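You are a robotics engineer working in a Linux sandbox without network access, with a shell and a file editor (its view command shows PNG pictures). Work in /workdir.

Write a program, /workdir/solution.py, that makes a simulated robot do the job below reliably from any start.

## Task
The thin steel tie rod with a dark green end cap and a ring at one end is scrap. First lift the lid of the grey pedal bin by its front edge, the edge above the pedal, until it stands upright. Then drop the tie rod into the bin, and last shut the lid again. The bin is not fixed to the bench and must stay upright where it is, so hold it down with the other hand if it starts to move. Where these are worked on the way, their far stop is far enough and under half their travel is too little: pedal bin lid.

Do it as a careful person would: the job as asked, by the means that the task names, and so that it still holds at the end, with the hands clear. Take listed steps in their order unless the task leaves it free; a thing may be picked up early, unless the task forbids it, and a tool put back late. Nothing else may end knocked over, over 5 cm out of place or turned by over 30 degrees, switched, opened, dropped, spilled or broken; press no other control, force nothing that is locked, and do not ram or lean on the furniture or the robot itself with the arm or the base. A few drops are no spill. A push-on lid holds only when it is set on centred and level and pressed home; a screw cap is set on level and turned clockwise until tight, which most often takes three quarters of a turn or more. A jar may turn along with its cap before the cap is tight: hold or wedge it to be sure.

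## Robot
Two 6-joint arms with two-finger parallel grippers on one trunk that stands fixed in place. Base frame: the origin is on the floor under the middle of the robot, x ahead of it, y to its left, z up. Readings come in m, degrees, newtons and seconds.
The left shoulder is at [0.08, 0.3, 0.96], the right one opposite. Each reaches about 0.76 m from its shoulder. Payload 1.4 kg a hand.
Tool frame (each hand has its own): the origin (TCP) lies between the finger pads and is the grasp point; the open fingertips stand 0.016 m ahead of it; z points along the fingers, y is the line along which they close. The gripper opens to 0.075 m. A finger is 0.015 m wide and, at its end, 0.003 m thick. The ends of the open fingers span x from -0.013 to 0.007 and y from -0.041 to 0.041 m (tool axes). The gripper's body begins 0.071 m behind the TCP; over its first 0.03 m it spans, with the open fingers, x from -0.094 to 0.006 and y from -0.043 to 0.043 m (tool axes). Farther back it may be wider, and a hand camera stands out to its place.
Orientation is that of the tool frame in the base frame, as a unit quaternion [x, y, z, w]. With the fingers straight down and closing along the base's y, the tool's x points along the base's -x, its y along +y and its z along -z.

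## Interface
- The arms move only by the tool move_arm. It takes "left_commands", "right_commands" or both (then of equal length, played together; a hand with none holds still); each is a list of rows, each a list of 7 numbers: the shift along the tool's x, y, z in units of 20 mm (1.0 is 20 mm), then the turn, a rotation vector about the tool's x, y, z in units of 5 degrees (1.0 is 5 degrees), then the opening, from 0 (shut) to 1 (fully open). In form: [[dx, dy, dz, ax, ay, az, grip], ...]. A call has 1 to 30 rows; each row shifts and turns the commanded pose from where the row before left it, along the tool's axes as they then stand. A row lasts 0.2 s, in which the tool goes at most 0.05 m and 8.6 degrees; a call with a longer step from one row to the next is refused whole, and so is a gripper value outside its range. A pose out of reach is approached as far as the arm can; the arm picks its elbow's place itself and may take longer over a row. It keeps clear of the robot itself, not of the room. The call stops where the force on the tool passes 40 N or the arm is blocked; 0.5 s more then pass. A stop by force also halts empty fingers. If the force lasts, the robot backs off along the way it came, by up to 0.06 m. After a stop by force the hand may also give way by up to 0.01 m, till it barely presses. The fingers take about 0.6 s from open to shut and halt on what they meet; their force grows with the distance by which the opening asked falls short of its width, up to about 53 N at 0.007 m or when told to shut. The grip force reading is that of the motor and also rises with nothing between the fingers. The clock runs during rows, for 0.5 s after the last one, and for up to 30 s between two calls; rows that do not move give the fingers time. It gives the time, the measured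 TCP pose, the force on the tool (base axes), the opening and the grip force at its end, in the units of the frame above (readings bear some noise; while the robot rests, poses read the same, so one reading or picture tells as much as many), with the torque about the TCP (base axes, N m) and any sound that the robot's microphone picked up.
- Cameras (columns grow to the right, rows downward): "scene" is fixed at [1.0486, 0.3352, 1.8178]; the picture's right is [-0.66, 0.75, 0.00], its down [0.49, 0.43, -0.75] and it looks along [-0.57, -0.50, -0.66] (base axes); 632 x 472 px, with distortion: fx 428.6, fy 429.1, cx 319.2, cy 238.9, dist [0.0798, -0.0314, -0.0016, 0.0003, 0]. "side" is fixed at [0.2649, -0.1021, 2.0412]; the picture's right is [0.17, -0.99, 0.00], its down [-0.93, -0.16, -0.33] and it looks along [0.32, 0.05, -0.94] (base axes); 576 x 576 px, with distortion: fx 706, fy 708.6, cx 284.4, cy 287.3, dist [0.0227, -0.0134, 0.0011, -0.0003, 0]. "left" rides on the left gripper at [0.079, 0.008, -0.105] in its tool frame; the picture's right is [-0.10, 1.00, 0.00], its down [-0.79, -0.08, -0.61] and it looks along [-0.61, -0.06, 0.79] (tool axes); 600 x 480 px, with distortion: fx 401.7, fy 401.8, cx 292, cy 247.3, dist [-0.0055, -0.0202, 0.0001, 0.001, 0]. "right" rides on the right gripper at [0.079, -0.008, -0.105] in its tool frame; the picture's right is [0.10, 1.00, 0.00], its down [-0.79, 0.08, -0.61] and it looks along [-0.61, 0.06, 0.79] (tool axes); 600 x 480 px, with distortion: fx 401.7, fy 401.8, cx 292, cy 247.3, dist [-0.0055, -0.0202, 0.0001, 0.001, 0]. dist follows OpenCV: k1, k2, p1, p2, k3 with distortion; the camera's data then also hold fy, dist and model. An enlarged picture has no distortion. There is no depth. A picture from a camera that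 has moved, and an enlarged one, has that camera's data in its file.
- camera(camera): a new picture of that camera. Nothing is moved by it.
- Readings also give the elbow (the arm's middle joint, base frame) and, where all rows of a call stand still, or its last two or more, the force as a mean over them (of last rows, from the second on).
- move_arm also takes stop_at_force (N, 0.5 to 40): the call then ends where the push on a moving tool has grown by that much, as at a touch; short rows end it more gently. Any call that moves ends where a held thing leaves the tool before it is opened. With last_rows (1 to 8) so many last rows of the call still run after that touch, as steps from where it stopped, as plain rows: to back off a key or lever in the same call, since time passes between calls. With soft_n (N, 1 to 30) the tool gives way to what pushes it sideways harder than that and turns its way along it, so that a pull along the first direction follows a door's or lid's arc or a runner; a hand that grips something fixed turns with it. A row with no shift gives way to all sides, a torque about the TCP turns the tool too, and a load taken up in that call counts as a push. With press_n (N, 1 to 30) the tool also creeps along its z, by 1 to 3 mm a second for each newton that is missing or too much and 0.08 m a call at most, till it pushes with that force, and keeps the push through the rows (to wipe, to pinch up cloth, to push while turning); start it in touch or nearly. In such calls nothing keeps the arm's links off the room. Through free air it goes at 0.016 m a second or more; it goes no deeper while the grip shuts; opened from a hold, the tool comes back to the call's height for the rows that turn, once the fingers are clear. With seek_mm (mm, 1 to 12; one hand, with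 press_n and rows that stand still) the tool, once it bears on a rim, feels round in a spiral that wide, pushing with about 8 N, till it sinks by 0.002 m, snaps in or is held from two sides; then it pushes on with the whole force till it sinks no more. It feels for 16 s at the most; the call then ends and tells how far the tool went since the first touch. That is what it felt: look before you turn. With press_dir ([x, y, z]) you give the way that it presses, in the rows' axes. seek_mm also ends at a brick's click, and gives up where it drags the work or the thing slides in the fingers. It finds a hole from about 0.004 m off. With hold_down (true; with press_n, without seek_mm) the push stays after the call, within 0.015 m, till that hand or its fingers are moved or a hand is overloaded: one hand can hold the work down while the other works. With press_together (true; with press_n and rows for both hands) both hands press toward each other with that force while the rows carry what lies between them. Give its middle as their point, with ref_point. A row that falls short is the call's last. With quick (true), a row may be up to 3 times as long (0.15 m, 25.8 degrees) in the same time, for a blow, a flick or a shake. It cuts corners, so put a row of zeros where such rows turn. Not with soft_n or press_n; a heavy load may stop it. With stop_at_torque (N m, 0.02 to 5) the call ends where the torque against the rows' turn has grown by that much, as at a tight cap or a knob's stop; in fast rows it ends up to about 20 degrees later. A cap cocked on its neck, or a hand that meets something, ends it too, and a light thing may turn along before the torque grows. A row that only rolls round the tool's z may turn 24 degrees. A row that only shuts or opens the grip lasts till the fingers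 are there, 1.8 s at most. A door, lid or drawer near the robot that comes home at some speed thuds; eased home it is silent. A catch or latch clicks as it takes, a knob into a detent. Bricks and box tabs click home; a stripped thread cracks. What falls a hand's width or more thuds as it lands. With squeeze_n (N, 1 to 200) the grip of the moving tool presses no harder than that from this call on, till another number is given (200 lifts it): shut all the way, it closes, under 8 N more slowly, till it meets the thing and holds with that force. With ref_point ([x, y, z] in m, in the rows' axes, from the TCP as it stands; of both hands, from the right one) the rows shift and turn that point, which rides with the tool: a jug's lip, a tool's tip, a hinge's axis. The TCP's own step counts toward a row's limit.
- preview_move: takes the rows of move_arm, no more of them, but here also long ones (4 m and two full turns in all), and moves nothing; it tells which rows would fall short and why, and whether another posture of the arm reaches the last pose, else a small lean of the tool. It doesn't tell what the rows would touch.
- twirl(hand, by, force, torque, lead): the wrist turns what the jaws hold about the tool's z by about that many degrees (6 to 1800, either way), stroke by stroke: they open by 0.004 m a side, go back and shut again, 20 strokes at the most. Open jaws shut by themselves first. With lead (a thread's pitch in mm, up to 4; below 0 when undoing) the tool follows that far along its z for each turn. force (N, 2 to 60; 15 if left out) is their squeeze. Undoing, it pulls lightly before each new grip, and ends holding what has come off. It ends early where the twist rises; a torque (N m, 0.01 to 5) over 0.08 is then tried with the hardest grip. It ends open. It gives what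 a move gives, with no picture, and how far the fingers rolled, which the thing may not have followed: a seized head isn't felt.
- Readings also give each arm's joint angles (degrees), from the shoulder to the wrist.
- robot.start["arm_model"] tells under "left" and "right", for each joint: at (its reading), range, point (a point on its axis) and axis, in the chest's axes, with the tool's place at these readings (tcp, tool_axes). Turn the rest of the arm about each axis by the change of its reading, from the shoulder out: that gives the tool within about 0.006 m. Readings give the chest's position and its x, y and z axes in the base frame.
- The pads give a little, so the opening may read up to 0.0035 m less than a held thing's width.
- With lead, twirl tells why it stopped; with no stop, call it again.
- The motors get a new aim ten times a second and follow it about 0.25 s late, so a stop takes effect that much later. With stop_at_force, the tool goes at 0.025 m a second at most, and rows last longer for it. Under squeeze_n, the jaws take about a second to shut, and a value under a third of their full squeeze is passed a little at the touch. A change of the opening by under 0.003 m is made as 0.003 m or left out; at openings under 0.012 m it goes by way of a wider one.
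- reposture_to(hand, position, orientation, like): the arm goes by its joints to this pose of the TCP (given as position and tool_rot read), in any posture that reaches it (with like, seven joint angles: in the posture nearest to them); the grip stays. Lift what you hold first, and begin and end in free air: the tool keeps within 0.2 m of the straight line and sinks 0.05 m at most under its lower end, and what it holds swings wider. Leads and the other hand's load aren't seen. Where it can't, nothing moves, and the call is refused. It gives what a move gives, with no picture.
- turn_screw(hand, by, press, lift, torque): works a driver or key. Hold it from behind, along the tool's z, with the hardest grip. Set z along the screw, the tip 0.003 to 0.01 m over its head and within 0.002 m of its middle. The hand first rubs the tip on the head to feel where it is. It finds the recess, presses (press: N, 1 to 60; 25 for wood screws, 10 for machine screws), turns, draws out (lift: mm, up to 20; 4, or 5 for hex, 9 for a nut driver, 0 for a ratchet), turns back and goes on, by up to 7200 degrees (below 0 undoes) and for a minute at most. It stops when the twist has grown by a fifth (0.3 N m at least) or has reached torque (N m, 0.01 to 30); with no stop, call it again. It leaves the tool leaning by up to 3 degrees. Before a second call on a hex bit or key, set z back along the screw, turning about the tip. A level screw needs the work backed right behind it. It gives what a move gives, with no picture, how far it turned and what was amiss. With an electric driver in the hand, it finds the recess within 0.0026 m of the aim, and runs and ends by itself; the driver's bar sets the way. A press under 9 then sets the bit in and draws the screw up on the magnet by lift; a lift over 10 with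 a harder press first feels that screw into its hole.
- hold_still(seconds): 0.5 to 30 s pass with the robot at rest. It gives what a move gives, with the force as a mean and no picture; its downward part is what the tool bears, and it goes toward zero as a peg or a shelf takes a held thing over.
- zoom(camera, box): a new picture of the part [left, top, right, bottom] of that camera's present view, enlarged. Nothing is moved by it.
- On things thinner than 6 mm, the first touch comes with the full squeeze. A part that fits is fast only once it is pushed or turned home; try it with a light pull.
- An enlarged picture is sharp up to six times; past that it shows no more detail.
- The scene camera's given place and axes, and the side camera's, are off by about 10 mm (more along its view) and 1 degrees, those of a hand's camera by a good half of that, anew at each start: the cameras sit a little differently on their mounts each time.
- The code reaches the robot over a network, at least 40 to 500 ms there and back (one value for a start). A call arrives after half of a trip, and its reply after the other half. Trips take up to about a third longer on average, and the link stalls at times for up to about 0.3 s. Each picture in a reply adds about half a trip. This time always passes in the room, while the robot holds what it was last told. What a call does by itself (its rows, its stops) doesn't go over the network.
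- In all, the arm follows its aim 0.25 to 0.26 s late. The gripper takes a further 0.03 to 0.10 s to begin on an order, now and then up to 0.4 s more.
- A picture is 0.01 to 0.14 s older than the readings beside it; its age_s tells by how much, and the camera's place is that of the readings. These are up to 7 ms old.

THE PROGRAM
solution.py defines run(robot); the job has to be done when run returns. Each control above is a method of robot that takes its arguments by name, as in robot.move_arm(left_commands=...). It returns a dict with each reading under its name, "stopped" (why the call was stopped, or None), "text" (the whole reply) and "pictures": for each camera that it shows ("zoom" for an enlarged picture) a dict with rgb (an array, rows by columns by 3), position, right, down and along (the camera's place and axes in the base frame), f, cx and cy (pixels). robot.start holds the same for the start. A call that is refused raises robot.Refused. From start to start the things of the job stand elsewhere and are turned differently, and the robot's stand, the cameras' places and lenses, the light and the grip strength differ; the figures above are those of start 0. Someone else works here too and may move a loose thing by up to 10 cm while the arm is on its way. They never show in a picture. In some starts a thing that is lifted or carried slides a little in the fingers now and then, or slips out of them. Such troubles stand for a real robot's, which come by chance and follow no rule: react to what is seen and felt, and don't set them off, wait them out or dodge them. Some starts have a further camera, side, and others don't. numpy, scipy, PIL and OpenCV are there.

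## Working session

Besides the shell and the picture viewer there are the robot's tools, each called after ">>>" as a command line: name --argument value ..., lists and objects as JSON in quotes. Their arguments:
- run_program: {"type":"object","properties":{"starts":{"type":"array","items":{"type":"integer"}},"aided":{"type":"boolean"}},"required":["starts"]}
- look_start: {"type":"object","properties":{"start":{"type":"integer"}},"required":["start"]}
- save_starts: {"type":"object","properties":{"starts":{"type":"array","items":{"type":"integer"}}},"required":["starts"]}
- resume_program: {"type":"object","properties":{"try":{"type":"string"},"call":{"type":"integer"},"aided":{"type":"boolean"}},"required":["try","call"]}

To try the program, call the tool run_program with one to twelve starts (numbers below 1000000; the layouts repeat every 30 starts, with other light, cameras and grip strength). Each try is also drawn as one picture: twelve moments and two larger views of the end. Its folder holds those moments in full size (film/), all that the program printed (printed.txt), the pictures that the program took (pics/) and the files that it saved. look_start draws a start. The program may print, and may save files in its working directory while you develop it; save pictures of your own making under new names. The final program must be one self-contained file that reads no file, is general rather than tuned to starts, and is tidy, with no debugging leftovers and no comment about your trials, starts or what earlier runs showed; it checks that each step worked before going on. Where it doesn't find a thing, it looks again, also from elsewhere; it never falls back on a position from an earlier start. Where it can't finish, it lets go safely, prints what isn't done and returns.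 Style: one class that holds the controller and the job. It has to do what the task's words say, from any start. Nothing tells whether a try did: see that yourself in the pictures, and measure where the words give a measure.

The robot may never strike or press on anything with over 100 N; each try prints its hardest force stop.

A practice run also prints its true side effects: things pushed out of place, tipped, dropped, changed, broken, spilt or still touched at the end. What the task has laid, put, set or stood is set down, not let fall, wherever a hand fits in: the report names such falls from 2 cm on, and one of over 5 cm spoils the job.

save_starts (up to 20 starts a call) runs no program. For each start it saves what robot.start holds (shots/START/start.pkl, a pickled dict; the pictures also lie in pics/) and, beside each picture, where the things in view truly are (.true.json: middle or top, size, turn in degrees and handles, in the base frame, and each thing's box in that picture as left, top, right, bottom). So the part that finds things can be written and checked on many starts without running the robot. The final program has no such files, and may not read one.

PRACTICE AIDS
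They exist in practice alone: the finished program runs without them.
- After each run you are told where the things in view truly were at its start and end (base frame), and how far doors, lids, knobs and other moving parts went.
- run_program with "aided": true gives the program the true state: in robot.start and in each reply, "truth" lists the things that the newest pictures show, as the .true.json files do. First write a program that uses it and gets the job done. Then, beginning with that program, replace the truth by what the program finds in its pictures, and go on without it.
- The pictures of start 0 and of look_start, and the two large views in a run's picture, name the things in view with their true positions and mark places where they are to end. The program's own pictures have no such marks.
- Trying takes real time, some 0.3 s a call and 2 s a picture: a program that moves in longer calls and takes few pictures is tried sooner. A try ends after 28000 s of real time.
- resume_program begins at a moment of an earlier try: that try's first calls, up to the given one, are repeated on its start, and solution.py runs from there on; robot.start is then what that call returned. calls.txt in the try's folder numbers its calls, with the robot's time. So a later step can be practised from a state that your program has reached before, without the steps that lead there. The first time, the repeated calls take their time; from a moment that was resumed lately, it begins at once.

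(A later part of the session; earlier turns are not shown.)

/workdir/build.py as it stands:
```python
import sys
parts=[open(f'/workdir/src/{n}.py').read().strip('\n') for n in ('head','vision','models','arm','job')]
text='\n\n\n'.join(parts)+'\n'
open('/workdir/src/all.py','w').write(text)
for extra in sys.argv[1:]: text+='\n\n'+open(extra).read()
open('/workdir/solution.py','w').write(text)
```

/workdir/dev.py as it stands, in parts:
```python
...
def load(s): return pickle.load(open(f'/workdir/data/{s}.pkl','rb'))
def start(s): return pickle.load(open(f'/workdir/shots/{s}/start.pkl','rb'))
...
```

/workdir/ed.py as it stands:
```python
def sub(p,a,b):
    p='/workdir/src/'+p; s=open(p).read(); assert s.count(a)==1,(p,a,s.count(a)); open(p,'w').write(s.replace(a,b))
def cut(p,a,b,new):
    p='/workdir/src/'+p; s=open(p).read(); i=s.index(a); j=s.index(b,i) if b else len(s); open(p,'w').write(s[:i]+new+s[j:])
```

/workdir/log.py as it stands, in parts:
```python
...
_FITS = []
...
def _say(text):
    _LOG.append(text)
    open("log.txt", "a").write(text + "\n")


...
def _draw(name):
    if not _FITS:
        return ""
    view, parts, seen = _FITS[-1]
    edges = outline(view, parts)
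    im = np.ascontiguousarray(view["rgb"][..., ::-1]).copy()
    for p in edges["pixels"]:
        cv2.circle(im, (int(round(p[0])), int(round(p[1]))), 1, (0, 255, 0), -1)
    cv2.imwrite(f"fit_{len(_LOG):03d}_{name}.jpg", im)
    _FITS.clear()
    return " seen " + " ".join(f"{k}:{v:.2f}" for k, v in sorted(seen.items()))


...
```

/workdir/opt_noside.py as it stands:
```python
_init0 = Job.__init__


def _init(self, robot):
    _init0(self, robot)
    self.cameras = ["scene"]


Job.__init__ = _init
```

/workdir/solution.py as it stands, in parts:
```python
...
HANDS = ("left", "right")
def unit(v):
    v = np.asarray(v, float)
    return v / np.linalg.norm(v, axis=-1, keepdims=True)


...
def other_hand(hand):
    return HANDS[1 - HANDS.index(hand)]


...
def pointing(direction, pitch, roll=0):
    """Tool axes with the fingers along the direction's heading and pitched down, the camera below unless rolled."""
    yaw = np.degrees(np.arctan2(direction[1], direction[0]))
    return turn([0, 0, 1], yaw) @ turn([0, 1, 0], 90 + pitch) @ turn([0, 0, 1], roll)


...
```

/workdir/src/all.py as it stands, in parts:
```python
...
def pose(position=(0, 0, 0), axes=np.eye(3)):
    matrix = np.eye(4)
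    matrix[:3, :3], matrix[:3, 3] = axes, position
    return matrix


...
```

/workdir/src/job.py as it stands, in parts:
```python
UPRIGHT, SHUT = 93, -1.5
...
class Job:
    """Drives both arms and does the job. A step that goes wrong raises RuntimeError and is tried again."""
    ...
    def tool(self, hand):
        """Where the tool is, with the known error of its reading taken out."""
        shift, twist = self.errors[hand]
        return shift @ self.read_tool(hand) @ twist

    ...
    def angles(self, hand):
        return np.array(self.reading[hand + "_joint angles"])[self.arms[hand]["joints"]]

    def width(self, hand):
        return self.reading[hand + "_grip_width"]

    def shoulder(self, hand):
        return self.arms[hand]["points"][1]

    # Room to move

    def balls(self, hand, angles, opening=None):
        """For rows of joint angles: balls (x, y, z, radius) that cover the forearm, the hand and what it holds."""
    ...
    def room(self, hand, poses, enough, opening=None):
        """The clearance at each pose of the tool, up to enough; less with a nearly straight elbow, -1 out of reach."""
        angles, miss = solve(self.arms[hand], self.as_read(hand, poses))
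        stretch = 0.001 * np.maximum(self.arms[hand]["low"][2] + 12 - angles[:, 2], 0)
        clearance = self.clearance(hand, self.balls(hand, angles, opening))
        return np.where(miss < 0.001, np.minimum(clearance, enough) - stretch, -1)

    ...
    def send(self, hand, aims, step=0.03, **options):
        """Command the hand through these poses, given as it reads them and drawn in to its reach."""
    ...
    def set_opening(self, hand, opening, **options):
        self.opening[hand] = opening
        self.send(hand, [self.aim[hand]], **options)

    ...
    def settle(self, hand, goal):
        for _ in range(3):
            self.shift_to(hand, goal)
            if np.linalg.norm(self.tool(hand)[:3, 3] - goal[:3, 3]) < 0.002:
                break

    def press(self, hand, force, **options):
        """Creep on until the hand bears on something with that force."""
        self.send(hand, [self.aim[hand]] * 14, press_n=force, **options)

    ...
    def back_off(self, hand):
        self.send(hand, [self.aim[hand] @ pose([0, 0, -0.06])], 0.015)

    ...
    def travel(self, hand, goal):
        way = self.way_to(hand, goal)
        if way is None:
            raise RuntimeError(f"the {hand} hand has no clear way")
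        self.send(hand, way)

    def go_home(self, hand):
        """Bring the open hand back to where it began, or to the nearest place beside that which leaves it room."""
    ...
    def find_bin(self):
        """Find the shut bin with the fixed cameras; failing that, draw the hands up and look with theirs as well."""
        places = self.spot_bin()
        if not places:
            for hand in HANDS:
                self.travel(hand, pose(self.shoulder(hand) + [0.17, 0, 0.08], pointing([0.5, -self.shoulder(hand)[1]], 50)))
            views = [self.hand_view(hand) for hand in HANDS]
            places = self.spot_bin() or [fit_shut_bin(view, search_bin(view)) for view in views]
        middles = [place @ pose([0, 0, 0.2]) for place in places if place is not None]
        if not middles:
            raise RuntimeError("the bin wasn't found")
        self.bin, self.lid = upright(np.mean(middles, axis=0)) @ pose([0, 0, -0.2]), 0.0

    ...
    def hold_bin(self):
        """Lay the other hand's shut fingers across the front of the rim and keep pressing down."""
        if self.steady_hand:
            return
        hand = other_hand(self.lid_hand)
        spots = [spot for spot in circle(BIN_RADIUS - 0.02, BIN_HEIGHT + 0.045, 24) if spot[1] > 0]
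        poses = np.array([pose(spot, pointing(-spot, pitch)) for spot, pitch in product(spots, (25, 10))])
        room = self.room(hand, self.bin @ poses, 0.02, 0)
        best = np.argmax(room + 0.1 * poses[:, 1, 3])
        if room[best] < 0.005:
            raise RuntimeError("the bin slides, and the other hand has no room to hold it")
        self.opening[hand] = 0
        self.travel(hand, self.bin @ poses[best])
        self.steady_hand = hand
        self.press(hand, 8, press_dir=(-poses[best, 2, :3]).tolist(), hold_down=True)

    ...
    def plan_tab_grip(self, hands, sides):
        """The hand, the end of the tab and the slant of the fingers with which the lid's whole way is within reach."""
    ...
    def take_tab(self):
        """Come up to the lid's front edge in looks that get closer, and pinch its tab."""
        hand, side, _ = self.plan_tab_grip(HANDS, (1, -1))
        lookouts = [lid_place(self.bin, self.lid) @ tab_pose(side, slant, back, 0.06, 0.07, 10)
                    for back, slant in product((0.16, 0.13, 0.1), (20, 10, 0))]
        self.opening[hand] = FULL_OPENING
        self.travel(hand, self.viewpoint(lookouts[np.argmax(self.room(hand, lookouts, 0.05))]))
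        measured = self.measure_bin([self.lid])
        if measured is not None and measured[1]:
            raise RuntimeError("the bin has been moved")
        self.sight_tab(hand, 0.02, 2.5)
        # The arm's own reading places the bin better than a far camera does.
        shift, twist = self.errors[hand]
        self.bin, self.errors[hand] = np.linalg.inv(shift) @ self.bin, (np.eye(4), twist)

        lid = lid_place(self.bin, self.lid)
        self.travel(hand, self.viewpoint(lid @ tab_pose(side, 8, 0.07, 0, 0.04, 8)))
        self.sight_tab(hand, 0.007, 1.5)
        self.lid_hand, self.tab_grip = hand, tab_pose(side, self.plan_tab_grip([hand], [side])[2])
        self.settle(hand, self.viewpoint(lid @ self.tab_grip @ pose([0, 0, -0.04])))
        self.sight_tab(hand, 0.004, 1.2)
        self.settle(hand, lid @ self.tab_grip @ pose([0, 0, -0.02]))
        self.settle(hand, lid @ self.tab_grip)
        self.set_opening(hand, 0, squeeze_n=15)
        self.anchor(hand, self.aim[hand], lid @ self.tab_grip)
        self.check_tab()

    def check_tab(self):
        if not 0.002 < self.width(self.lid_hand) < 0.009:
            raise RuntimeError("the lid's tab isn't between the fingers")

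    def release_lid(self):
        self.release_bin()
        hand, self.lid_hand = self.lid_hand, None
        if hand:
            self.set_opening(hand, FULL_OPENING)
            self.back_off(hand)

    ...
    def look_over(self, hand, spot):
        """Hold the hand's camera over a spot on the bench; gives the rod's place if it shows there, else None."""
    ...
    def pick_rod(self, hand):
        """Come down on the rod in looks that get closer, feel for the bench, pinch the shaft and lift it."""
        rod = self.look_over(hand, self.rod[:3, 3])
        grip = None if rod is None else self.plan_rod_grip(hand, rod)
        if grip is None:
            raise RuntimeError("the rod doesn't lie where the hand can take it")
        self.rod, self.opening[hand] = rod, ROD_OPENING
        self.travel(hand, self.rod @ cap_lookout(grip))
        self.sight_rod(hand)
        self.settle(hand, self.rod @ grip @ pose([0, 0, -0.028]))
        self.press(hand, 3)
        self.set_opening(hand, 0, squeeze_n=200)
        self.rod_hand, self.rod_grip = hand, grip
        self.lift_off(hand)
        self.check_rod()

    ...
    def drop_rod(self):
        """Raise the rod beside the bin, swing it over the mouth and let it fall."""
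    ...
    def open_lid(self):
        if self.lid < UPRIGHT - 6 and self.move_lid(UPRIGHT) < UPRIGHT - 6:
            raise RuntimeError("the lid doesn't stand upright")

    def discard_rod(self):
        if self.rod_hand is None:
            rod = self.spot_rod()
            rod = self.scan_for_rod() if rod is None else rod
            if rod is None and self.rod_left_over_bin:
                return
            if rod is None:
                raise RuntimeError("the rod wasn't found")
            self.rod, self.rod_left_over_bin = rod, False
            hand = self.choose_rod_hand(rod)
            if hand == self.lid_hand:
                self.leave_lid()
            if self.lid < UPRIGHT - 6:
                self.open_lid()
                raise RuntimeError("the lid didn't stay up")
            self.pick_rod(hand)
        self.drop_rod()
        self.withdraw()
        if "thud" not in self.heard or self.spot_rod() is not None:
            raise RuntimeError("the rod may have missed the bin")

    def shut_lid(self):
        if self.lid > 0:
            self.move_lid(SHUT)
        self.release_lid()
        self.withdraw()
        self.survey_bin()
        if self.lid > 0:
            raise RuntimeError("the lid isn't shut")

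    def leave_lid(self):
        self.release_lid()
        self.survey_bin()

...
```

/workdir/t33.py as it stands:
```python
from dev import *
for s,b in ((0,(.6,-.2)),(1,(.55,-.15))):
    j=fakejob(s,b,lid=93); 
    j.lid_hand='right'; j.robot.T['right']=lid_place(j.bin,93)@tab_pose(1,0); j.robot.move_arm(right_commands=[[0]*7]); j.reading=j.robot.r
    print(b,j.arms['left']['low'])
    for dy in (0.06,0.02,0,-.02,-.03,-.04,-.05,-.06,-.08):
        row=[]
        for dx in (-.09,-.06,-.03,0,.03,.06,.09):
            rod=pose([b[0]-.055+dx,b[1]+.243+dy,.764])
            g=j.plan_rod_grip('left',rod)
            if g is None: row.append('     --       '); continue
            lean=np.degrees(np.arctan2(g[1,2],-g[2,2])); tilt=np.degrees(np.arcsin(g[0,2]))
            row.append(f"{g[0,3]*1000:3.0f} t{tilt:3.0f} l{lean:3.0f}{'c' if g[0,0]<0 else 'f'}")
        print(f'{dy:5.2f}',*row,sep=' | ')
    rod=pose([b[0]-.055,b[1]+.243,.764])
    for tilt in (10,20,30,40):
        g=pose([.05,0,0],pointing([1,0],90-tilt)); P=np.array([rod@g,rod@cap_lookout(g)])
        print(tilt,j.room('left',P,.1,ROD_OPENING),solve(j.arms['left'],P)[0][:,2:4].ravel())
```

View /tmp/a.png

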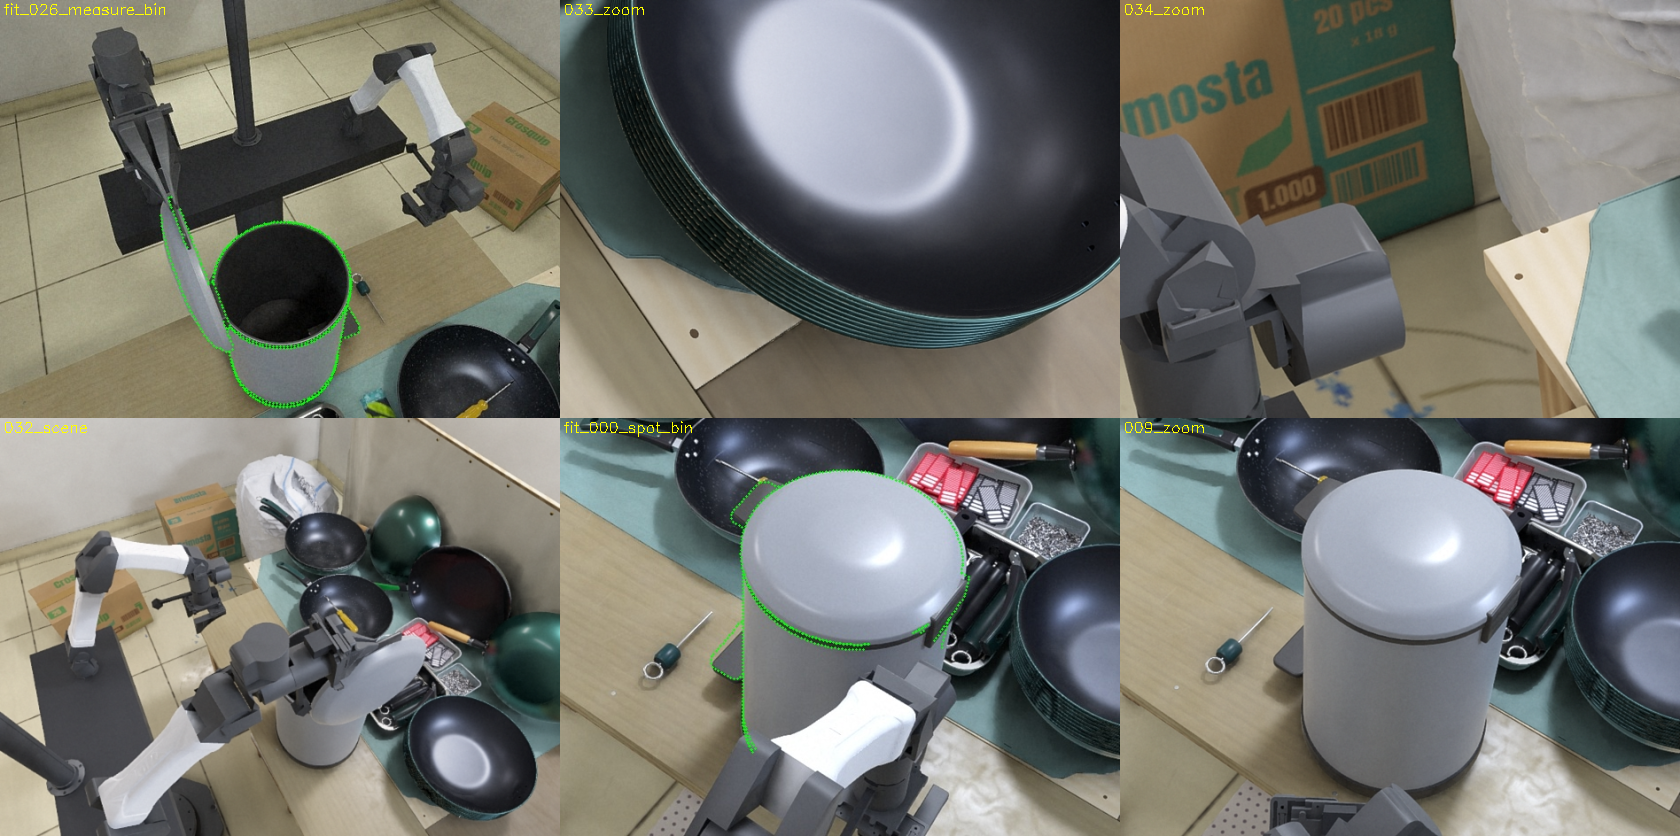

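```bash
cd /workdir && cat > e4.py <<'E'
from ed import *
sub('job.py','''        stretch = 0.001 * np.maximum(self.arms[hand]["low"][2] + 12 - angles[:, 2], 0)''','''        stretch = 0.00002 * np.maximum(self.arms[hand]["low"][2] + 30 - angles[:, 2], 0) ** 2''')
sub('job.py','''        """Creep on until the hand bears on something with that force."""
        self.send(hand, [self.aim[hand]] * 14, press_n=force, **options)''','''        """Creep straight down until the hand bears on something with that force."""
        self.send(hand, [self.aim[hand]] * 20, press_n=force, press_dir=(-self.tool(hand)[2, :3]).tolist(), **options)''')
sub('job.py','''self.press(hand, 8, press_dir=(-poses[best, 2, :3]).tolist(), hold_down=True)''','''self.press(hand, 8, hold_down=True)''')
sub('job.py','''        self.settle(hand, self.rod @ grip @ pose([0, 0, -0.028]))''','''        self.settle(hand, pose([0, 0, 0.026]) @ self.rod @ grip)''')
E
python3 e4.py && python3 t33.py | head -10 && python3 t29.py | cut -c1-190 | sed -n '1,4p;13,14p;25,26p'
python3 - <<'E'
s=open('/workdir/log.py').read()
s=s.replace('''    view, parts, seen = _FITS[-1]
''','''    view, parts, seen = max(_FITS[-3:], key=lambda f: f[2].get("all", 0)) if name in ("look_over", "spot_rod") else _FITS[-1]
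''')
open('/workdir/log.py','w').write(s)
E
python3 build.py log.py opt_noside.py
```

```text
(0.6, -0.2) [-143.      -83.       27.7703  -83.        7.     -113.    ]
 0.06 |  44 t 20 l  0c |  44 t 20 l  0c |  44 t 20 l  0c |  45 t 30 l  0c |  45 t 40 l  0c |  45 t 40 l  0c |  43 t 40 l-20c
 0.02 |  44 t 20 l  0c |  44 t 20 l  0c |  45 t 30 l  0c |  45 t 30 l  0c |  45 t 40 l  0c |  44 t 40 l-10c |  42 t 40 l-30c
 0.00 |  44 t 20 l  0c |  44 t 20 l  0c |  45 t 30 l  0c |  45 t 40 l  0c |  45 t 40 l  0c |  44 t 40 l-10c |  42 t 40 l-30c
-0.02 |  44 t 20 l  0c |  45 t 40 l  0c |  43 t 20 l-20c |  43 t 30 l-20c |  43 t 40 l-20c |  43 t 40 l-20c |  42 t 40 l-30c
-0.03 |  44 t 20 l  0c |  45 t 40 l  0c |  43 t 30 l-20c |  43 t 30 l-20c |  43 t 40 l-20c |  42 t 40 l-30c |  42 t 40 l-30c
-0.04 |  44 t 20 l  0c |  44 t 40 l-10c |  43 t 40 l-20c |  42 t 30 l-30c |  42 t 30 l-30c |  42 t 40 l-30c |  42 t 40 l-30c
-0.05 |  45 t 30 l  0c |  45 t 40 l  0c |      --        |      --        |      --        |      --        |      --       
-0.06 |  45 t 30 l  0c |  45 t 40 l  0c |      --        |      --        |      --        |      --        |      --       
-0.08 |  45 t 40 l  0c |  44 t 40 l-10c |      --        |      --        |      --        |      --        |      --       
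(0.61, -0.205) (0, 0) 0 grip [ 0.045  0.    -0.   ] z [ 0.64  0.   -0.77] el 61.0 [0.023] | drop z 1.255 [-0.94  0.    0.34] el 38.0 in 0.048 [0.035]
(0.61, -0.205) (0.09, 0) 0 grip [0.042 0.002 0.003] z [ 0.64 -0.38 -0.66] el 34.0 [0.054] | drop z 1.255 [-0.94  0.    0.34] el 38.0 in 0.053 [0.035]
(0.61, -0.205) (-0.09, 0) 0 grip [0.044 0.    0.001] z [ 0.34  0.   -0.94] el 64.0 [0.043] | drop z 1.255 [-0.94  0.    0.34] el 38.0 in 0.077 [0.035]
(0.61, -0.205) (0, 0.1) 0 grip [0.045 0.    0.001] z [ 0.5   0.   -0.87] el 65.0 [0.093] | drop z 1.255 [-0.94  0.    0.34] el 38.0 in 0.063 [0.035]
(0.605, -0.1475) (0, 0) 0 grip [0.045 0.    0.001] z [ 0.5   0.   -0.87] el 59.0 [0.023] | drop z 1.255 [-0.94  0.    0.34] el 39.0 in 0.103 [0.035]
(0.605, -0.1475) (0.09, 0) 0 grip [0.043 0.001 0.002] z [ 0.64 -0.26 -0.72] el 44.0 [0.047] | drop z 1.255 [-0.94  0.    0.34] el 39.0 in 0.092 [0.035]
(0.55, -0.15) (0, 0) 0 grip [0.044 0.    0.001] z [ 0.34  0.   -0.94] el 64.0 [0.023] | drop z 1.255 [-0.94  0.    0.34] el 58.0 in 0.125 [0.035]
(0.55, -0.15) (0.09, 0) 0 grip [ 0.045  0.    -0.   ] z [ 0.64  0.   -0.77] el 61.0 [0.031] | drop z 1.255 [-0.94  0.    0.34] el 58.0 in 0.098 [0.035]
```

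>>> run_program --starts '[42,36,60,63,66,69,72,48]'

```text
start 42: the program ran to its end; ended at 123 s after 61 calls; force stops 0; side effects: none; picture: runs/014_start42/film.png
truly, at the start (base frame, m): pedal bin lid middle [0.6, -0.199, 1.113], turned to -0.0 degrees (shut 0.0, open 94.0); handle tie rod middle [0.572, 0.043, 0.764], turned -90.0 degrees; pedal bin middle [0.6, -0.2, 0.922], turned -180.0 degrees; tie rod end cap middle [0.545, 0.043, 0.764], slid to 0.0002 (shut 0.0, open 0.08); pedal middle [0.6, -0.05, 0.789], turned to -0.0 degrees (shut 0.0, open 6.0); wok handle middle [0.822, 0.33, 0.811], turned -74.0 degrees
truly, at the end (base frame, m): pedal bin lid middle [0.601, -0.199, 1.113], turned to -0.0 degrees (shut 0.0, open 94.0); handle tie rod middle [0.63, -0.226, 0.788], turned -135.0 degrees; pedal bin middle [0.601, -0.2, 0.922], turned 180.0 degrees; tie rod end cap middle [0.611, -0.207, 0.788], slid to -0.0 (shut 0.0, open 0.08); pedal middle [0.601, -0.05, 0.789], turned to -0.0 degrees (shut 0.0, open 6.0); wok handle middle [0.822, 0.33, 0.811], turned -74.0 degrees; nut middle [0.828, 0.245, 0.815], turned 16.0 degrees
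truly, parts that move: pedal bin lid turns from 0 (shut) to 94 (open) degrees: -0 at the start, -0 to 92.7 on the way, -0 at the end; tie rod end cap slides from 0 (shut) to 80 (open) mm: 0.2 at the start, 0 to 0.2 on the way, -0 at the end; pedal turns from 0 (shut) to 6 (open) degrees: -0 at the start, -0 to -0 on the way, -0 at the end
The tie rod is in the bin and the lid is shut.

start 36: the program ran to its end; ended at 126 s after 59 calls; force stops 0; side effects: none; picture: runs/014_start36/film.png
truly, at the start (base frame, m): pedal bin lid middle [0.6, -0.199, 1.113], turned to -0.0 degrees (shut 0.0, open 94.0); handle tie rod middle [0.572, 0.043, 0.764], turned -90.0 degrees; pedal bin middle [0.6, -0.2, 0.922], turned -180.0 degrees; tie rod end cap middle [0.545, 0.043, 0.764], slid to 0.0002 (shut 0.0, open 0.08); pedal middle [0.6, -0.05, 0.789], turned to -0.0 degrees (shut 0.0, open 6.0); wok handle middle [0.822, 0.33, 0.811], turned -74.0 degrees
truly, at the end (base frame, m): pedal bin lid middle [0.6, -0.199, 1.113], turned to -0.0 degrees (shut 0.0, open 94.0); handle tie rod middle [0.622, -0.235, 0.788], turned -139.0 degrees; pedal bin middle [0.6, -0.2, 0.922], turned 180.0 degrees; tie rod end cap middle [0.608, -0.219, 0.788], slid to 0.0058 (shut 0.0, open 0.08); pedal middle [0.601, -0.05, 0.789], turned to -0.0 degrees (shut 0.0, open 6.0); wok handle middle [0.822, 0.33, 0.811], turned -74.0 degrees; nut middle [0.828, 0.245, 0.815], turned 16.0 degrees
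truly, parts that move: pedal bin lid turns from 0 (shut) to 94 (open) degrees: -0 at the start, -0 to 92.9 on the way, -0 at the end; tie rod end cap slides from 0 (shut) to 80 (open) mm: 0.2 at the start, -0 to 5.9 on the way, 5.8 at the end; pedal turns from 0 (shut) to 6 (open) degrees: -0 at the start, -0 to -0 on the way, -0 at the end
The tie rod is in the bin and the lid is shut.

start 60: the program ran to its end; ended at 123 s after 58 calls; force stops 0; side effects: none; picture: runs/014_start60/film.png
truly, at the start (base frame, m): pedal bin lid middle [0.6, -0.199, 1.113], turned to -0.0 degrees (shut 0.0, open 94.0); handle tie rod middle [0.572, 0.043, 0.764], turned -90.0 degrees; pedal bin middle [0.6, -0.2, 0.922], turned -180.0 degrees; tie rod end cap middle [0.545, 0.043, 0.764], slid to 0.0002 (shut 0.0, open 0.08); pedal middle [0.6, -0.05, 0.789], turned to -0.0 degrees (shut 0.0, open 6.0); wok handle middle [0.822, 0.33, 0.811], turned -74.0 degrees
truly, at the end (base frame, m): pedal bin lid middle [0.601, -0.199, 1.113], turned to -0.0 degrees (shut 0.0, open 94.0); handle tie rod middle [0.623, -0.215, 0.788], turned -135.0 degrees; pedal bin middle [0.601, -0.2, 0.922], turned 180.0 degrees; tie rod end cap middle [0.605, -0.196, 0.788], slid to -0.0 (shut 0.0, open 0.08); pedal middle [0.601, -0.05, 0.789], turned to -0.0 degrees (shut 0.0, open 6.0); wok handle middle [0.822, 0.33, 0.811], turned -74.0 degrees; nut middle [0.828, 0.245, 0.815], turned 16.0 degrees
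truly, parts that move: pedal bin lid turns from 0 (shut) to 94 (open) degrees: -0 at the start, -0 to 91.9 on the way, -0 at the end; tie rod end cap slides from 0 (shut) to 80 (open) mm: 0.2 at the start, -0 to 0.2 on the way, -0 at the end; pedal turns from 0 (shut) to 6 (open) degrees: -0 at the start, -0 to -0 on the way, -0 at the end
The tie rod is in the bin and the lid is shut.

start 63: the program ran to its end; ended at 120 s after 58 calls; force stops 0; side effects: none; picture: runs/014_start63/film.png
truly, at the start (base frame, m): pedal bin lid middle [0.6, -0.199, 1.113], turned to -0.0 degrees (shut 0.0, open 94.0); handle tie rod middle [0.572, 0.043, 0.764], turned -90.0 degrees; pedal bin middle [0.6, -0.2, 0.922], turned -180.0 degrees; tie rod end cap middle [0.545, 0.043, 0.764], slid to 0.0002 (shut 0.0, open 0.08); pedal middle [0.6, -0.05, 0.789], turned to -0.0 degrees (shut 0.0, open 6.0); wok handle middle [0.822, 0.33, 0.811], turned -74.0 degrees
truly, at the end (base frame, m): pedal bin lid middle [0.6, -0.199, 1.113], turned to -0.0 degrees (shut 0.0, open 94.0); handle tie rod middle [0.611, -0.234, 0.788], turned -131.0 degrees; pedal bin middle [0.6, -0.2, 0.922], turned 180.0 degrees; tie rod end cap middle [0.59, -0.216, 0.788], slid to -0.0 (shut 0.0, open 0.08); pedal middle [0.601, -0.05, 0.789], turned to -0.0 degrees (shut 0.0, open 6.0); wok handle middle [0.822, 0.33, 0.811], turned -74.0 degrees
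truly, parts that move: pedal bin lid turns from 0 (shut) to 94 (open) degrees: -0 at the start, -0 to 92.5 on the way, -0 at the end; tie rod end cap slides from 0 (shut) to 80 (open) mm: 0.2 at the start, -0 to 0.2 on the way, -0 at the end; pedal turns from 0 (shut) to 6 (open) degrees: -0 at the start, -0 to -0 on the way, -0 at the end
The tie rod is in the bin and the lid is shut.

start 66: the program ran to its end; ended at 122 s after 61 calls; force stops 0; side effects: none; picture: runs/014_start66/film.png
truly, at the start (base frame, m): pedal bin lid middle [0.6, -0.199, 1.113], turned to -0.0 degrees (shut 0.0, open 94.0); handle tie rod middle [0.572, 0.043, 0.764], turned -90.0 degrees; pedal bin middle [0.6, -0.2, 0.922], turned -180.0 degrees; tie rod end cap middle [0.545, 0.043, 0.764], slid to 0.0002 (shut 0.0, open 0.08); pedal middle [0.6, -0.05, 0.789], turned to -0.0 degrees (shut 0.0, open 6.0); wok handle middle [0.822, 0.33, 0.811], turned -74.0 degrees
truly, at the end (base frame, m): pedal bin lid middle [0.601, -0.198, 1.113], turned to -0.0 degrees (shut 0.0, open 94.0); handle tie rod middle [0.623, -0.235, 0.788], turned -142.0 degrees; pedal bin middle [0.601, -0.199, 0.922], turned 180.0 degrees; tie rod end cap middle [0.608, -0.217, 0.788], slid to 0.0039 (shut 0.0, open 0.08); pedal middle [0.602, -0.049, 0.789], turned to -0.0 degrees (shut 0.0, open 6.0); wok handle middle [0.822, 0.33, 0.811], turned -74.0 degrees; nut middle [0.828, 0.245, 0.815], turned 16.0 degrees
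truly, parts that move: pedal bin lid turns from 0 (shut) to 94 (open) degrees: -0 at the start, -0 to 93.4 on the way, -0 at the end; tie rod end cap slides from 0 (shut) to 80 (open) mm: 0.2 at the start, -0 to 3.9 on the way, 3.9 at the end; pedal turns from 0 (shut) to 6 (open) degrees: -0 at the start, -0 to -0 on the way, -0 at the end
The tie rod is in the bin and the lid is shut.

start 69: the program ran to its end; ended at 124 s after 62 calls; force stops 0; side effects: none; picture: runs/014_start69/film.png
truly, at the start (base frame, m): pedal bin lid middle [0.6, -0.199, 1.113], turned to -0.0 degrees (shut 0.0, open 94.0); handle tie rod middle [0.572, 0.043, 0.764], turned -90.0 degrees; pedal bin middle [0.6, -0.2, 0.922], turned -180.0 degrees; tie rod end cap middle [0.545, 0.043, 0.764], slid to 0.0002 (shut 0.0, open 0.08); pedal middle [0.6, -0.05, 0.789], turned to -0.0 degrees (shut 0.0, open 6.0); wok handle middle [0.822, 0.33, 0.811], turned -74.0 degrees; nut middle [0.828, 0.245, 0.815], turned 16.0 degrees
truly, at the end (base frame, m): pedal bin lid middle [0.6, -0.199, 1.113], turned to -0.0 degrees (shut 0.0, open 94.0); handle tie rod middle [0.592, -0.224, 0.788], turned -137.0 degrees; pedal bin middle [0.6, -0.2, 0.922], turned 180.0 degrees; tie rod end cap middle [0.574, -0.203, 0.788], slid to -0.0 (shut 0.0, open 0.08); pedal middle [0.601, -0.05, 0.789], turned to -0.0 degrees (shut 0.0, open 6.0); wok handle middle [0.822, 0.33, 0.811], turned -74.0 degrees
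truly, parts that move: pedal bin lid turns from 0 (shut) to 94 (open) degrees: -0 at the start, -0 to 92.4 on the way, -0 at the end; tie rod end cap slides from 0 (shut) to 80 (open) mm: 0.2 at the start, 0 to 0.2 on the way, -0 at the end; pedal turns from 0 (shut) to 6 (open) degrees: -0 at the start, -0 to -0 on the way, -0 at the end
The tie rod is in the bin and the lid is shut.

start 72: the program ran to its end; ended at 125 s after 59 calls; force stops 0; side effects: none; picture: runs/014_start72/film.png
truly, at the start (base frame, m): pedal bin lid middle [0.6, -0.199, 1.113], turned to -0.0 degrees (shut 0.0, open 94.0); handle tie rod middle [0.572, 0.043, 0.764], turned -90.0 degrees; pedal bin middle [0.6, -0.2, 0.922], turned -180.0 degrees; tie rod end cap middle [0.545, 0.043, 0.764], slid to 0.0002 (shut 0.0, open 0.08); pedal middle [0.6, -0.05, 0.789], turned to -0.0 degrees (shut 0.0, open 6.0); wok handle middle [0.822, 0.33, 0.811], turned -74.0 degrees
truly, at the end (base frame, m): pedal bin lid middle [0.601, -0.198, 1.113], turned to -0.0 degrees (shut 0.0, open 94.0); handle tie rod middle [0.63, -0.23, 0.788], turned -141.0 degrees; pedal bin middle [0.601, -0.199, 0.922], turned 179.0 degrees; tie rod end cap middle [0.614, -0.21, 0.788], slid to 0.0012 (shut 0.0, open 0.08); pedal middle [0.602, -0.049, 0.789], turned to -0.0 degrees (shut 0.0, open 6.0); wok handle middle [0.822, 0.33, 0.811], turned -74.0 degrees; nut middle [0.828, 0.245, 0.815], turned 16.0 degrees
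truly, parts that move: pedal bin lid turns from 0 (shut) to 94 (open) degrees: -0 at the start, -0 to 93.2 on the way, -0 at the end; tie rod end cap slides from 0 (shut) to 80 (open) mm: 0.2 at the start, 0 to 1.2 on the way, 1.2 at the end; pedal turns from 0 (shut) to 6 (open) degrees: -0 at the start, -0 to -0 on the way, -0 at the end
The tie rod is in the bin and the lid is shut.

start 48: the program ran to its end; ended at 160 s after 66 calls; force stops 0; side effects: none; picture: runs/014_start48/film.png
truly, at the start (base frame, m): pedal bin lid middle [0.6, -0.149, 1.113], turned to -0.0 degrees (shut 0.0, open 94.0); handle tie rod middle [0.572, 0.093, 0.764], turned -90.0 degrees; pedal bin middle [0.6, -0.15, 0.922], turned -180.0 degrees; tie rod end cap middle [0.545, 0.093, 0.764], slid to 0.0002 (shut 0.0, open 0.08); pedal middle [0.6, 0.0, 0.789], turned to -0.0 degrees (shut 0.0, open 6.0); eye bolt middle [0.789, -0.238, 0.77], turned -90.0 degrees; eye bolt middle [0.788, -0.188, 0.796], turned -90.0 degrees; eye bolt middle [0.78, -0.155, 0.791], turned -90.0 degrees; eye bolt middle [0.807, -0.205, 0.77], turned -90.0 degrees; wok handle middle [0.822, 0.38, 0.811], turned -74.0 degrees; eye bolt middle [0.801, -0.138, 0.77], turned -90.0 degrees
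truly, at the end (base frame, m): pedal bin lid middle [0.6, -0.149, 1.113], turned to -0.0 degrees (shut 0.0, open 94.0); handle tie rod middle [0.624, -0.175, 0.788], turned -156.0 degrees; pedal bin middle [0.6, -0.15, 0.922], turned 180.0 degrees; tie rod end cap middle [0.62, -0.166, 0.788], slid to 0.0169 (shut 0.0, open 0.08); pedal middle [0.601, 0.0, 0.789], turned to -0.0 degrees (shut 0.0, open 6.0); nut middle [0.828, 0.295, 0.815], turned 16.0 degrees; wok handle middle [0.822, 0.38, 0.811], turned -74.0 degrees
truly, parts that move: pedal bin lid turns from 0 (shut) to 94 (open) degrees: -0 at the start, -0 to 91.9 on the way, -0 at the end; tie rod end cap slides from 0 (shut) to 80 (open) mm: 0.2 at the start, 0 to 17.2 on the way, 16.9 at the end; pedal turns from 0 (shut) to 6 (open) degrees: -0 at the start, -0 to -0 on the way, -0 at the end
The tie rod is in the bin and the lid is shut.
```

```bash
cd /workdir && python3 summ.py 014 | cut -c1-230; grep -hE "press\(|set_opening\(left,0\)" runs/014*/log.txt | sed -e 's/cpu [0-9.]* //; s/err \[.*\] q/q/' | grep -v "w 0.0000" | cut -c1-150; grep -E "spot_bin|travel|find_bin" runs/014_start48/log.txt | head -6 | cut -c1-200
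```

```text
36 | cams1 | tab 83/85/76 85/85/78 72/37/87 73/-/- | w050 029 | lid 0.29 42.4 58.6 75.4 93.5 76.2 60.5 45.3 0.31 0.31 | minall 74 | Fmax 10 | rod 73/82/60 76/74/80 | dz 5 F4 q45 | 
42 | cams1 | tab 83/70/79 85/83/79 77/44/96 67/-/- | w048 027 | lid 0.23 42.6 59.0 75.5 92.3 76.3 60.4 45.2 0.30 0.19 | minall 81 | Fmax 10 | rod 73/93/61 76/76/76 | dz 9 F7 q56 | 
48 | cams1 | tab 79/79/45 83/84/63 74/42/89 61/-/- 67/-/- | w050 027 | lid 0.31 42.5 58.0 74.8 92.9 76.0 60.3 45.1 0.37 0.09 | minall 79 | Fmax 9 | rod 53/24/76 75/82/73 76/84/75 | dz 1 F5 q60 | 
60 | cams1 | tab 84/87/65 85/87/72 79/52/91 66/-/- | w049 027 | lid 0.15 42.1 57.9 74.4 94.0 75.9 59.5 44.8 0.20 0.16 | minall 77 | Fmax 7 | rod 73/81/58 75/83/72 | dz 0 F5 q58 | 
63 | cams1 | tab 86/84/82 84/80/78 67/45/85 70/-/- | w050 028 | lid 0.29 42.1 58.2 75.1 93.3 76.3 59.9 44.8 0.33 0.16 | minall 76 | Fmax 10 | rod 74/84/61 76/84/72 | dz 3 F6 q61 | 
66 | cams1 | tab 87/84/85 86/85/81 80/67/74 70/-/- | w051 027 | lid 0.04 42.4 58.8 75.7 93.2 76.7 60.8 45.6 0.03 0.07 | minall 79 | Fmax 11 | rod 81/81/85 78/84/74 | dz 3 F5 q45 | 
69 | cams1 | tab 81/62/84 85/83/81 74/51/97 61/-/- 63/-/- | w048 027 | lid 0.16 42.3 58.9 75.6 92.5 76.6 60.3 44.9 0.19 0.14 | minall 75 | Fmax 14 | rod 30/-/38 71/72/77 72/72/75 | dz -9 F5 q60 | 
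72 | cams1 | tab 85/85/84 85/83/80 77/42/94 72/-/- | w050 028 | lid 0.32 44.1 60.0 75.9 93.3 77.1 60.4 45.2 0.39 0.58 | minall 77 | Fmax 11 | rod 70/80/60 74/81/72 | dz 10 F5 q58 | 
  67.1     press(left,3) -> None | tool [0.597 0.035 0.775] F [-6.1  2.   4. ] w 0.0335 q [ 30  70  45  34 106  26]
  68.2     set_opening(left,0) -> None | tool [0.6   0.032 0.776] F [-0.6  0.   4.4] w 0.0029 q [ 30  70  45  33 105  26]
  65.8     press(left,3) -> None | tool [0.612 0.035 0.779] F [-8.4  3.4  6.7] w 0.0340 q [ 31  66  56  17 114  20]
  67.0     set_opening(left,0) -> None | tool [0.614 0.029 0.779] F [-3.8  2.   5.6] w 0.0027 q [ 32  66  56  16 113  21]
  89.2     press(left,3) -> None | tool [0.597 0.089 0.764] F [-5.8  3.   5.3] w 0.0335 q [ 24  62  60  25 102  22]
  90.7     set_opening(left,0) -> None | tool [0.601 0.085 0.764] F [-7.4  2.7  3.9] w 0.0027 q [ 24  62  60  24 102  22]
  66.2     press(left,3) -> None | tool [0.614 0.046 0.766] F [-2.9  1.3  5.3] w 0.0334 q [ 28  66  58  20 106  24]
  67.4     set_opening(left,0) -> None | tool [0.616 0.047 0.765] F [-1.4  0.5  4.1] w 0.0027 q [ 28  66  58  20 106  24]
  64.7     press(left,3) -> None | tool [0.614 0.04  0.766] F [-5.6  2.7  6. ] w 0.0335 q [ 28  65  61  17 107  23]
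  65.7     set_opening(left,0) -> None | tool [0.615 0.045 0.766] F [-6.2  3.4  5.4] w 0.0028 q [ 28  65  61  17 108  23]
  64.8     press(left,3) -> None | tool [0.599 0.033 0.774] F [-8.8  4.   5.1] w 0.0342 q [ 29  70  45  34 105  26]
  65.8     set_opening(left,0) -> None | tool [0.604 0.027 0.774] F [-2.4  0.   4.3] w 0.0027 q [ 29  71  43  33 104  26]
  66.8     press(left,3) -> None | tool [0.586 0.051 0.77 ] F [-0.7  0.7  4.9] w 0.0336 q [ 27  65  60  23 105  22]
  67.9     set_opening(left,0) -> None | tool [0.588 0.053 0.77 ] F [-1.7  1.3  2.5] w 0.0027 q [ 27  65  60  23 106  21]
  65.1     press(left,3) -> None | tool [0.604 0.034 0.78 ] F [-4.9  2.3  5.3] w 0.0341 q [ 32  65  58  17 114  20]
  66.2     set_opening(left,0) -> None | tool [0.607 0.029 0.779] F [-3.5  1.2  4. ] w 0.0028 q [ 32  65  58  16 113  20]
   0.0   spot_bin() -> [P[0.6209, -0.1504, 0.7378]h-0.5] cpu 5.7 seen all:0.79 band:0.91 body:0.70 foot:0.50 hinge:0.68 lid:0.88 pedal:0.60 rim:0.93 skirt:0.97 tab:0.74
   0.0 find_bin() -> None cpu 5.7 bin P[0.6186, -0.1516, 0.7378]h-0.5 lid 0.0
  17.3       travel(right,P[0.4243, -0.0712, 1.1598]h-110.5) -> None cpu 0.5 | tool [ 0.425 -0.071  1.161] F [1.1 3.  2.4] w 0.0750 err [0. 0. 0.] [0. 0. 0.] q [ 55  14  86  25 162 -56]
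  22.1       travel(right,P[0.5059, -0.0073, 1.1409]h-98.5) -> None cpu 0.0 | tool [ 0.503 -0.006  1.143] F [-5.3 -5.6 -1.8] w 0.0750 err [0. 0. 0.] [ 0.9 -0.4  1.9] q [ 52  27  78   2 150 -77]
  67.3       travel(left,P[0.5124, 0.1563, 0.9056]h-18.4) -> None cpu 0.0 | tool [0.51  0.159 0.907] F [-11.1   3.7  -1.9] w 0.0750 err [0. 0. 0.] [0. 0. 0.] q [17 37 72 51 90  0]
  72.7       travel(left,P[0.4516, 0.1375, 0.9056]h-23.6) -> None cpu 0.0 | tool [0.452 0.139 0.902] F [-0.7  0.  -1.4] w 0.0750 err [ -8.2  10.4 -12.2] [-2.6  3.4  0.5] q [22 26 88 44 87 -1]
```

View /workdir/runs/014_start69/film.png

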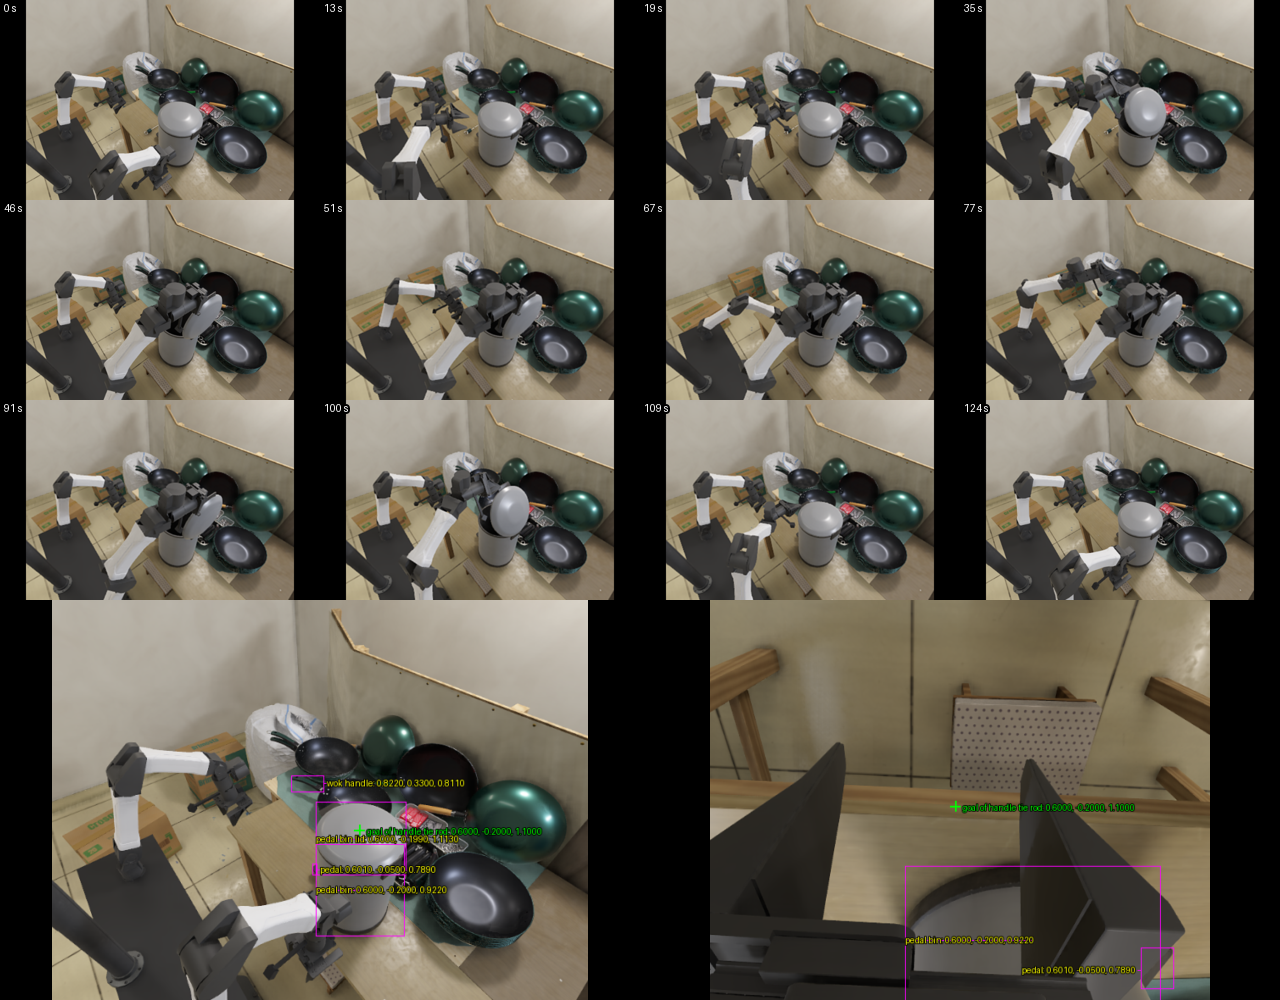

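```bash
cd /workdir && cat > e5.py <<'E'
from ed import *
sub('job.py','''    def shoulder(self, hand):
        return self.arms[hand]["points"][1]
''','''    def shoulder(self, hand):
        return self.arms[hand]["points"][1]

    def free_hands(self):
        return [hand for hand in HANDS if hand not in (self.lid_hand, self.rod_hand)]
''')
sub('job.py','''            for hand in HANDS:
                self.go_home(hand)
            measured''','''            for hand in self.free_hands():
                self.go_home(hand)
            measured''')
sub('job.py','''        if self.steady_hand:
            return
        hand = other_hand(self.lid_hand)
''','''        hand = other_hand(self.lid_hand)
        if hand in (self.steady_hand, self.rod_hand):
            return
''')
sub('job.py','self.plan_tab_grip(HANDS, (1, -1))','self.plan_tab_grip(self.free_hands(), (1, -1))')
sub('job.py','''    def check_tab(self):
        if not 0.002 < self.width(self.lid_hand) < 0.009:
''','''    def has_tab(self):
        return self.lid_hand is not None and 0.002 < self.width(self.lid_hand) < 0.009

    def check_tab(self):
        if not self.has_tab():
''')
sub('job.py','''        for hand in HANDS:
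            if hand != self.lid_hand:
                for spot in spots:
                    place = self.look_over(hand, spot)
                    if place is not None:
                        return place
                self.go_home(hand)
        return None''','''        for hand in self.free_hands():
            for spot in spots:
                place = self.look_over(hand, spot)
                if place is not None:
                    return place
            self.go_home(hand)
        return None''')
sub('job.py','''        for hand in HANDS:
            if hand not in (self.lid_hand, self.rod_hand):
                if self.bin is not None and self.tool(hand)[2, 3] < self.bin[2, 3] + 0.06:
                    self.back_off(hand)
                self.go_home(hand)''','''        for hand in self.free_hands():
            if self.bin is not None and self.tool(hand)[2, 3] < self.bin[2, 3] + 0.06:
                self.back_off(hand)
            self.go_home(hand)''')
sub('job.py','''                self.leave_lid()
            if self.lid < UPRIGHT - 6:
                self.open_lid()
                raise RuntimeError("the lid didn't stay up")
            self.pick_rod(hand)
        self.drop_rod()''','''                self.release_lid()
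            self.pick_rod(hand)
        if not self.has_tab():
            self.leave_lid()
            self.open_lid()
        self.drop_rod()''')
E
python3 e5.py && cat > faults.py <<'E'
_f_init = Job.__init__


def _finit(self, robot):
    _f_init(self, robot)
    here = np.array(robot.start["pictures"]["scene"]["position"])
    self.fault = min(_SCEN, key=lambda s: np.linalg.norm(here - s[0]))[1]
    _say("FAULT " + self.fault)
    self.fired = False
    if "noside" in self.fault:
        self.cameras = ["scene"]
    if "hold" in self.fault:
        self.bin_slides = True


Job.__init__ = _finit
_f_swing = Job.swing_lid


def _lose_tab(self):
    hand = self.lid_hand
    self.fired = True
    self.set_opening(hand, 0.02)
    self.send(hand, [self.aim[hand] @ pose([0, 0, -0.03])], 0.015)
    self.set_opening(hand, 0)
    _say("lost tab")


def _fswing(self, goal):
    down = goal < self.lid
    out = _f_swing(self, goal)
    if not self.fired and (f"tabup{goal}" in self.fault and not down or f"tabdown{goal}" in self.fault and down):
        _lose_tab(self)
    return out


_fswing.__name__ = "swing_lid"
Job.swing_lid = _fswing
_f_check = Job.check_rod


def _fcheck(self):
    self.checks = getattr(self, "checks", 0) + 1
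    if f"rod{self.checks}" in self.fault and not self.fired:
        self.fired = True
        self.set_opening(self.rod_hand, 0.02)
        self.send(self.rod_hand, [self.aim[self.rod_hand]] * 3)
        self.set_opening(self.rod_hand, 0)
        _say("lost rod")
    _f_check(self)


Job.check_rod = _fcheck
_f_take = Job.take_tab


def _ftake(self):
    if "push" in self.fault and not self.fired:
        self.fired = True
        self.opening["left"] = 0
        axes = pointing([0.5, -1], 45)
        way = unit([-0.1, -1, 0])
        spot = self.bin[:3, 3] - way * 0.1225 + [0, 0, 0.1]
        self.travel("left", pose(spot - 0.06 * way, axes))
        self.send("left", [pose(spot + 0.05 * way, axes)], 0.005)
        self.send("left", [pose(spot - 0.06 * way, axes)], 0.02)
        self.go_home("left")
        _say("pushed bin")
    _f_take(self)


_ftake.__name__ = "take_tab"
Job.take_tab = _ftake
_f_search = search_rod
_BLIND = [False]


def search_rod(view, near, radius):
    return None if _BLIND[0] else _f_search(view, near, radius)


_f_run = Job.run


def _frun(self):
    _BLIND[0] = "blind" in self.fault
    if "nodrop" in self.fault:
        def nodrop():
            raise RuntimeError("injected")
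        self.drop_rod = nodrop
    _f_run(self)


Job.run = _frun
E
cat > fb.py <<'E'
import sys,pickle,os
sc=[]
for a in sys.argv[1:]:
    s,f=a.split('='); sc.append((list(map(float,pickle.load(open(f'/workdir/shots/{s}/start.pkl','rb'))['pictures']['scene']['position'])),f))
open('/workdir/scen.py','w').write(f'_SCEN = {sc!r}\n')
os.system('python3 build.py log.py scen.py faults.py')
E
python3 fb.py 30=hold 31=hold 32=hold,noside 33=tabup60,noside 34=tabup93 35=tabup93,noside 36=tabup93,noside 37=tabdown76 && python3 -c "import ast;ast.parse(open('/workdir/solution.py').read())"
```

```text
(no output)
```

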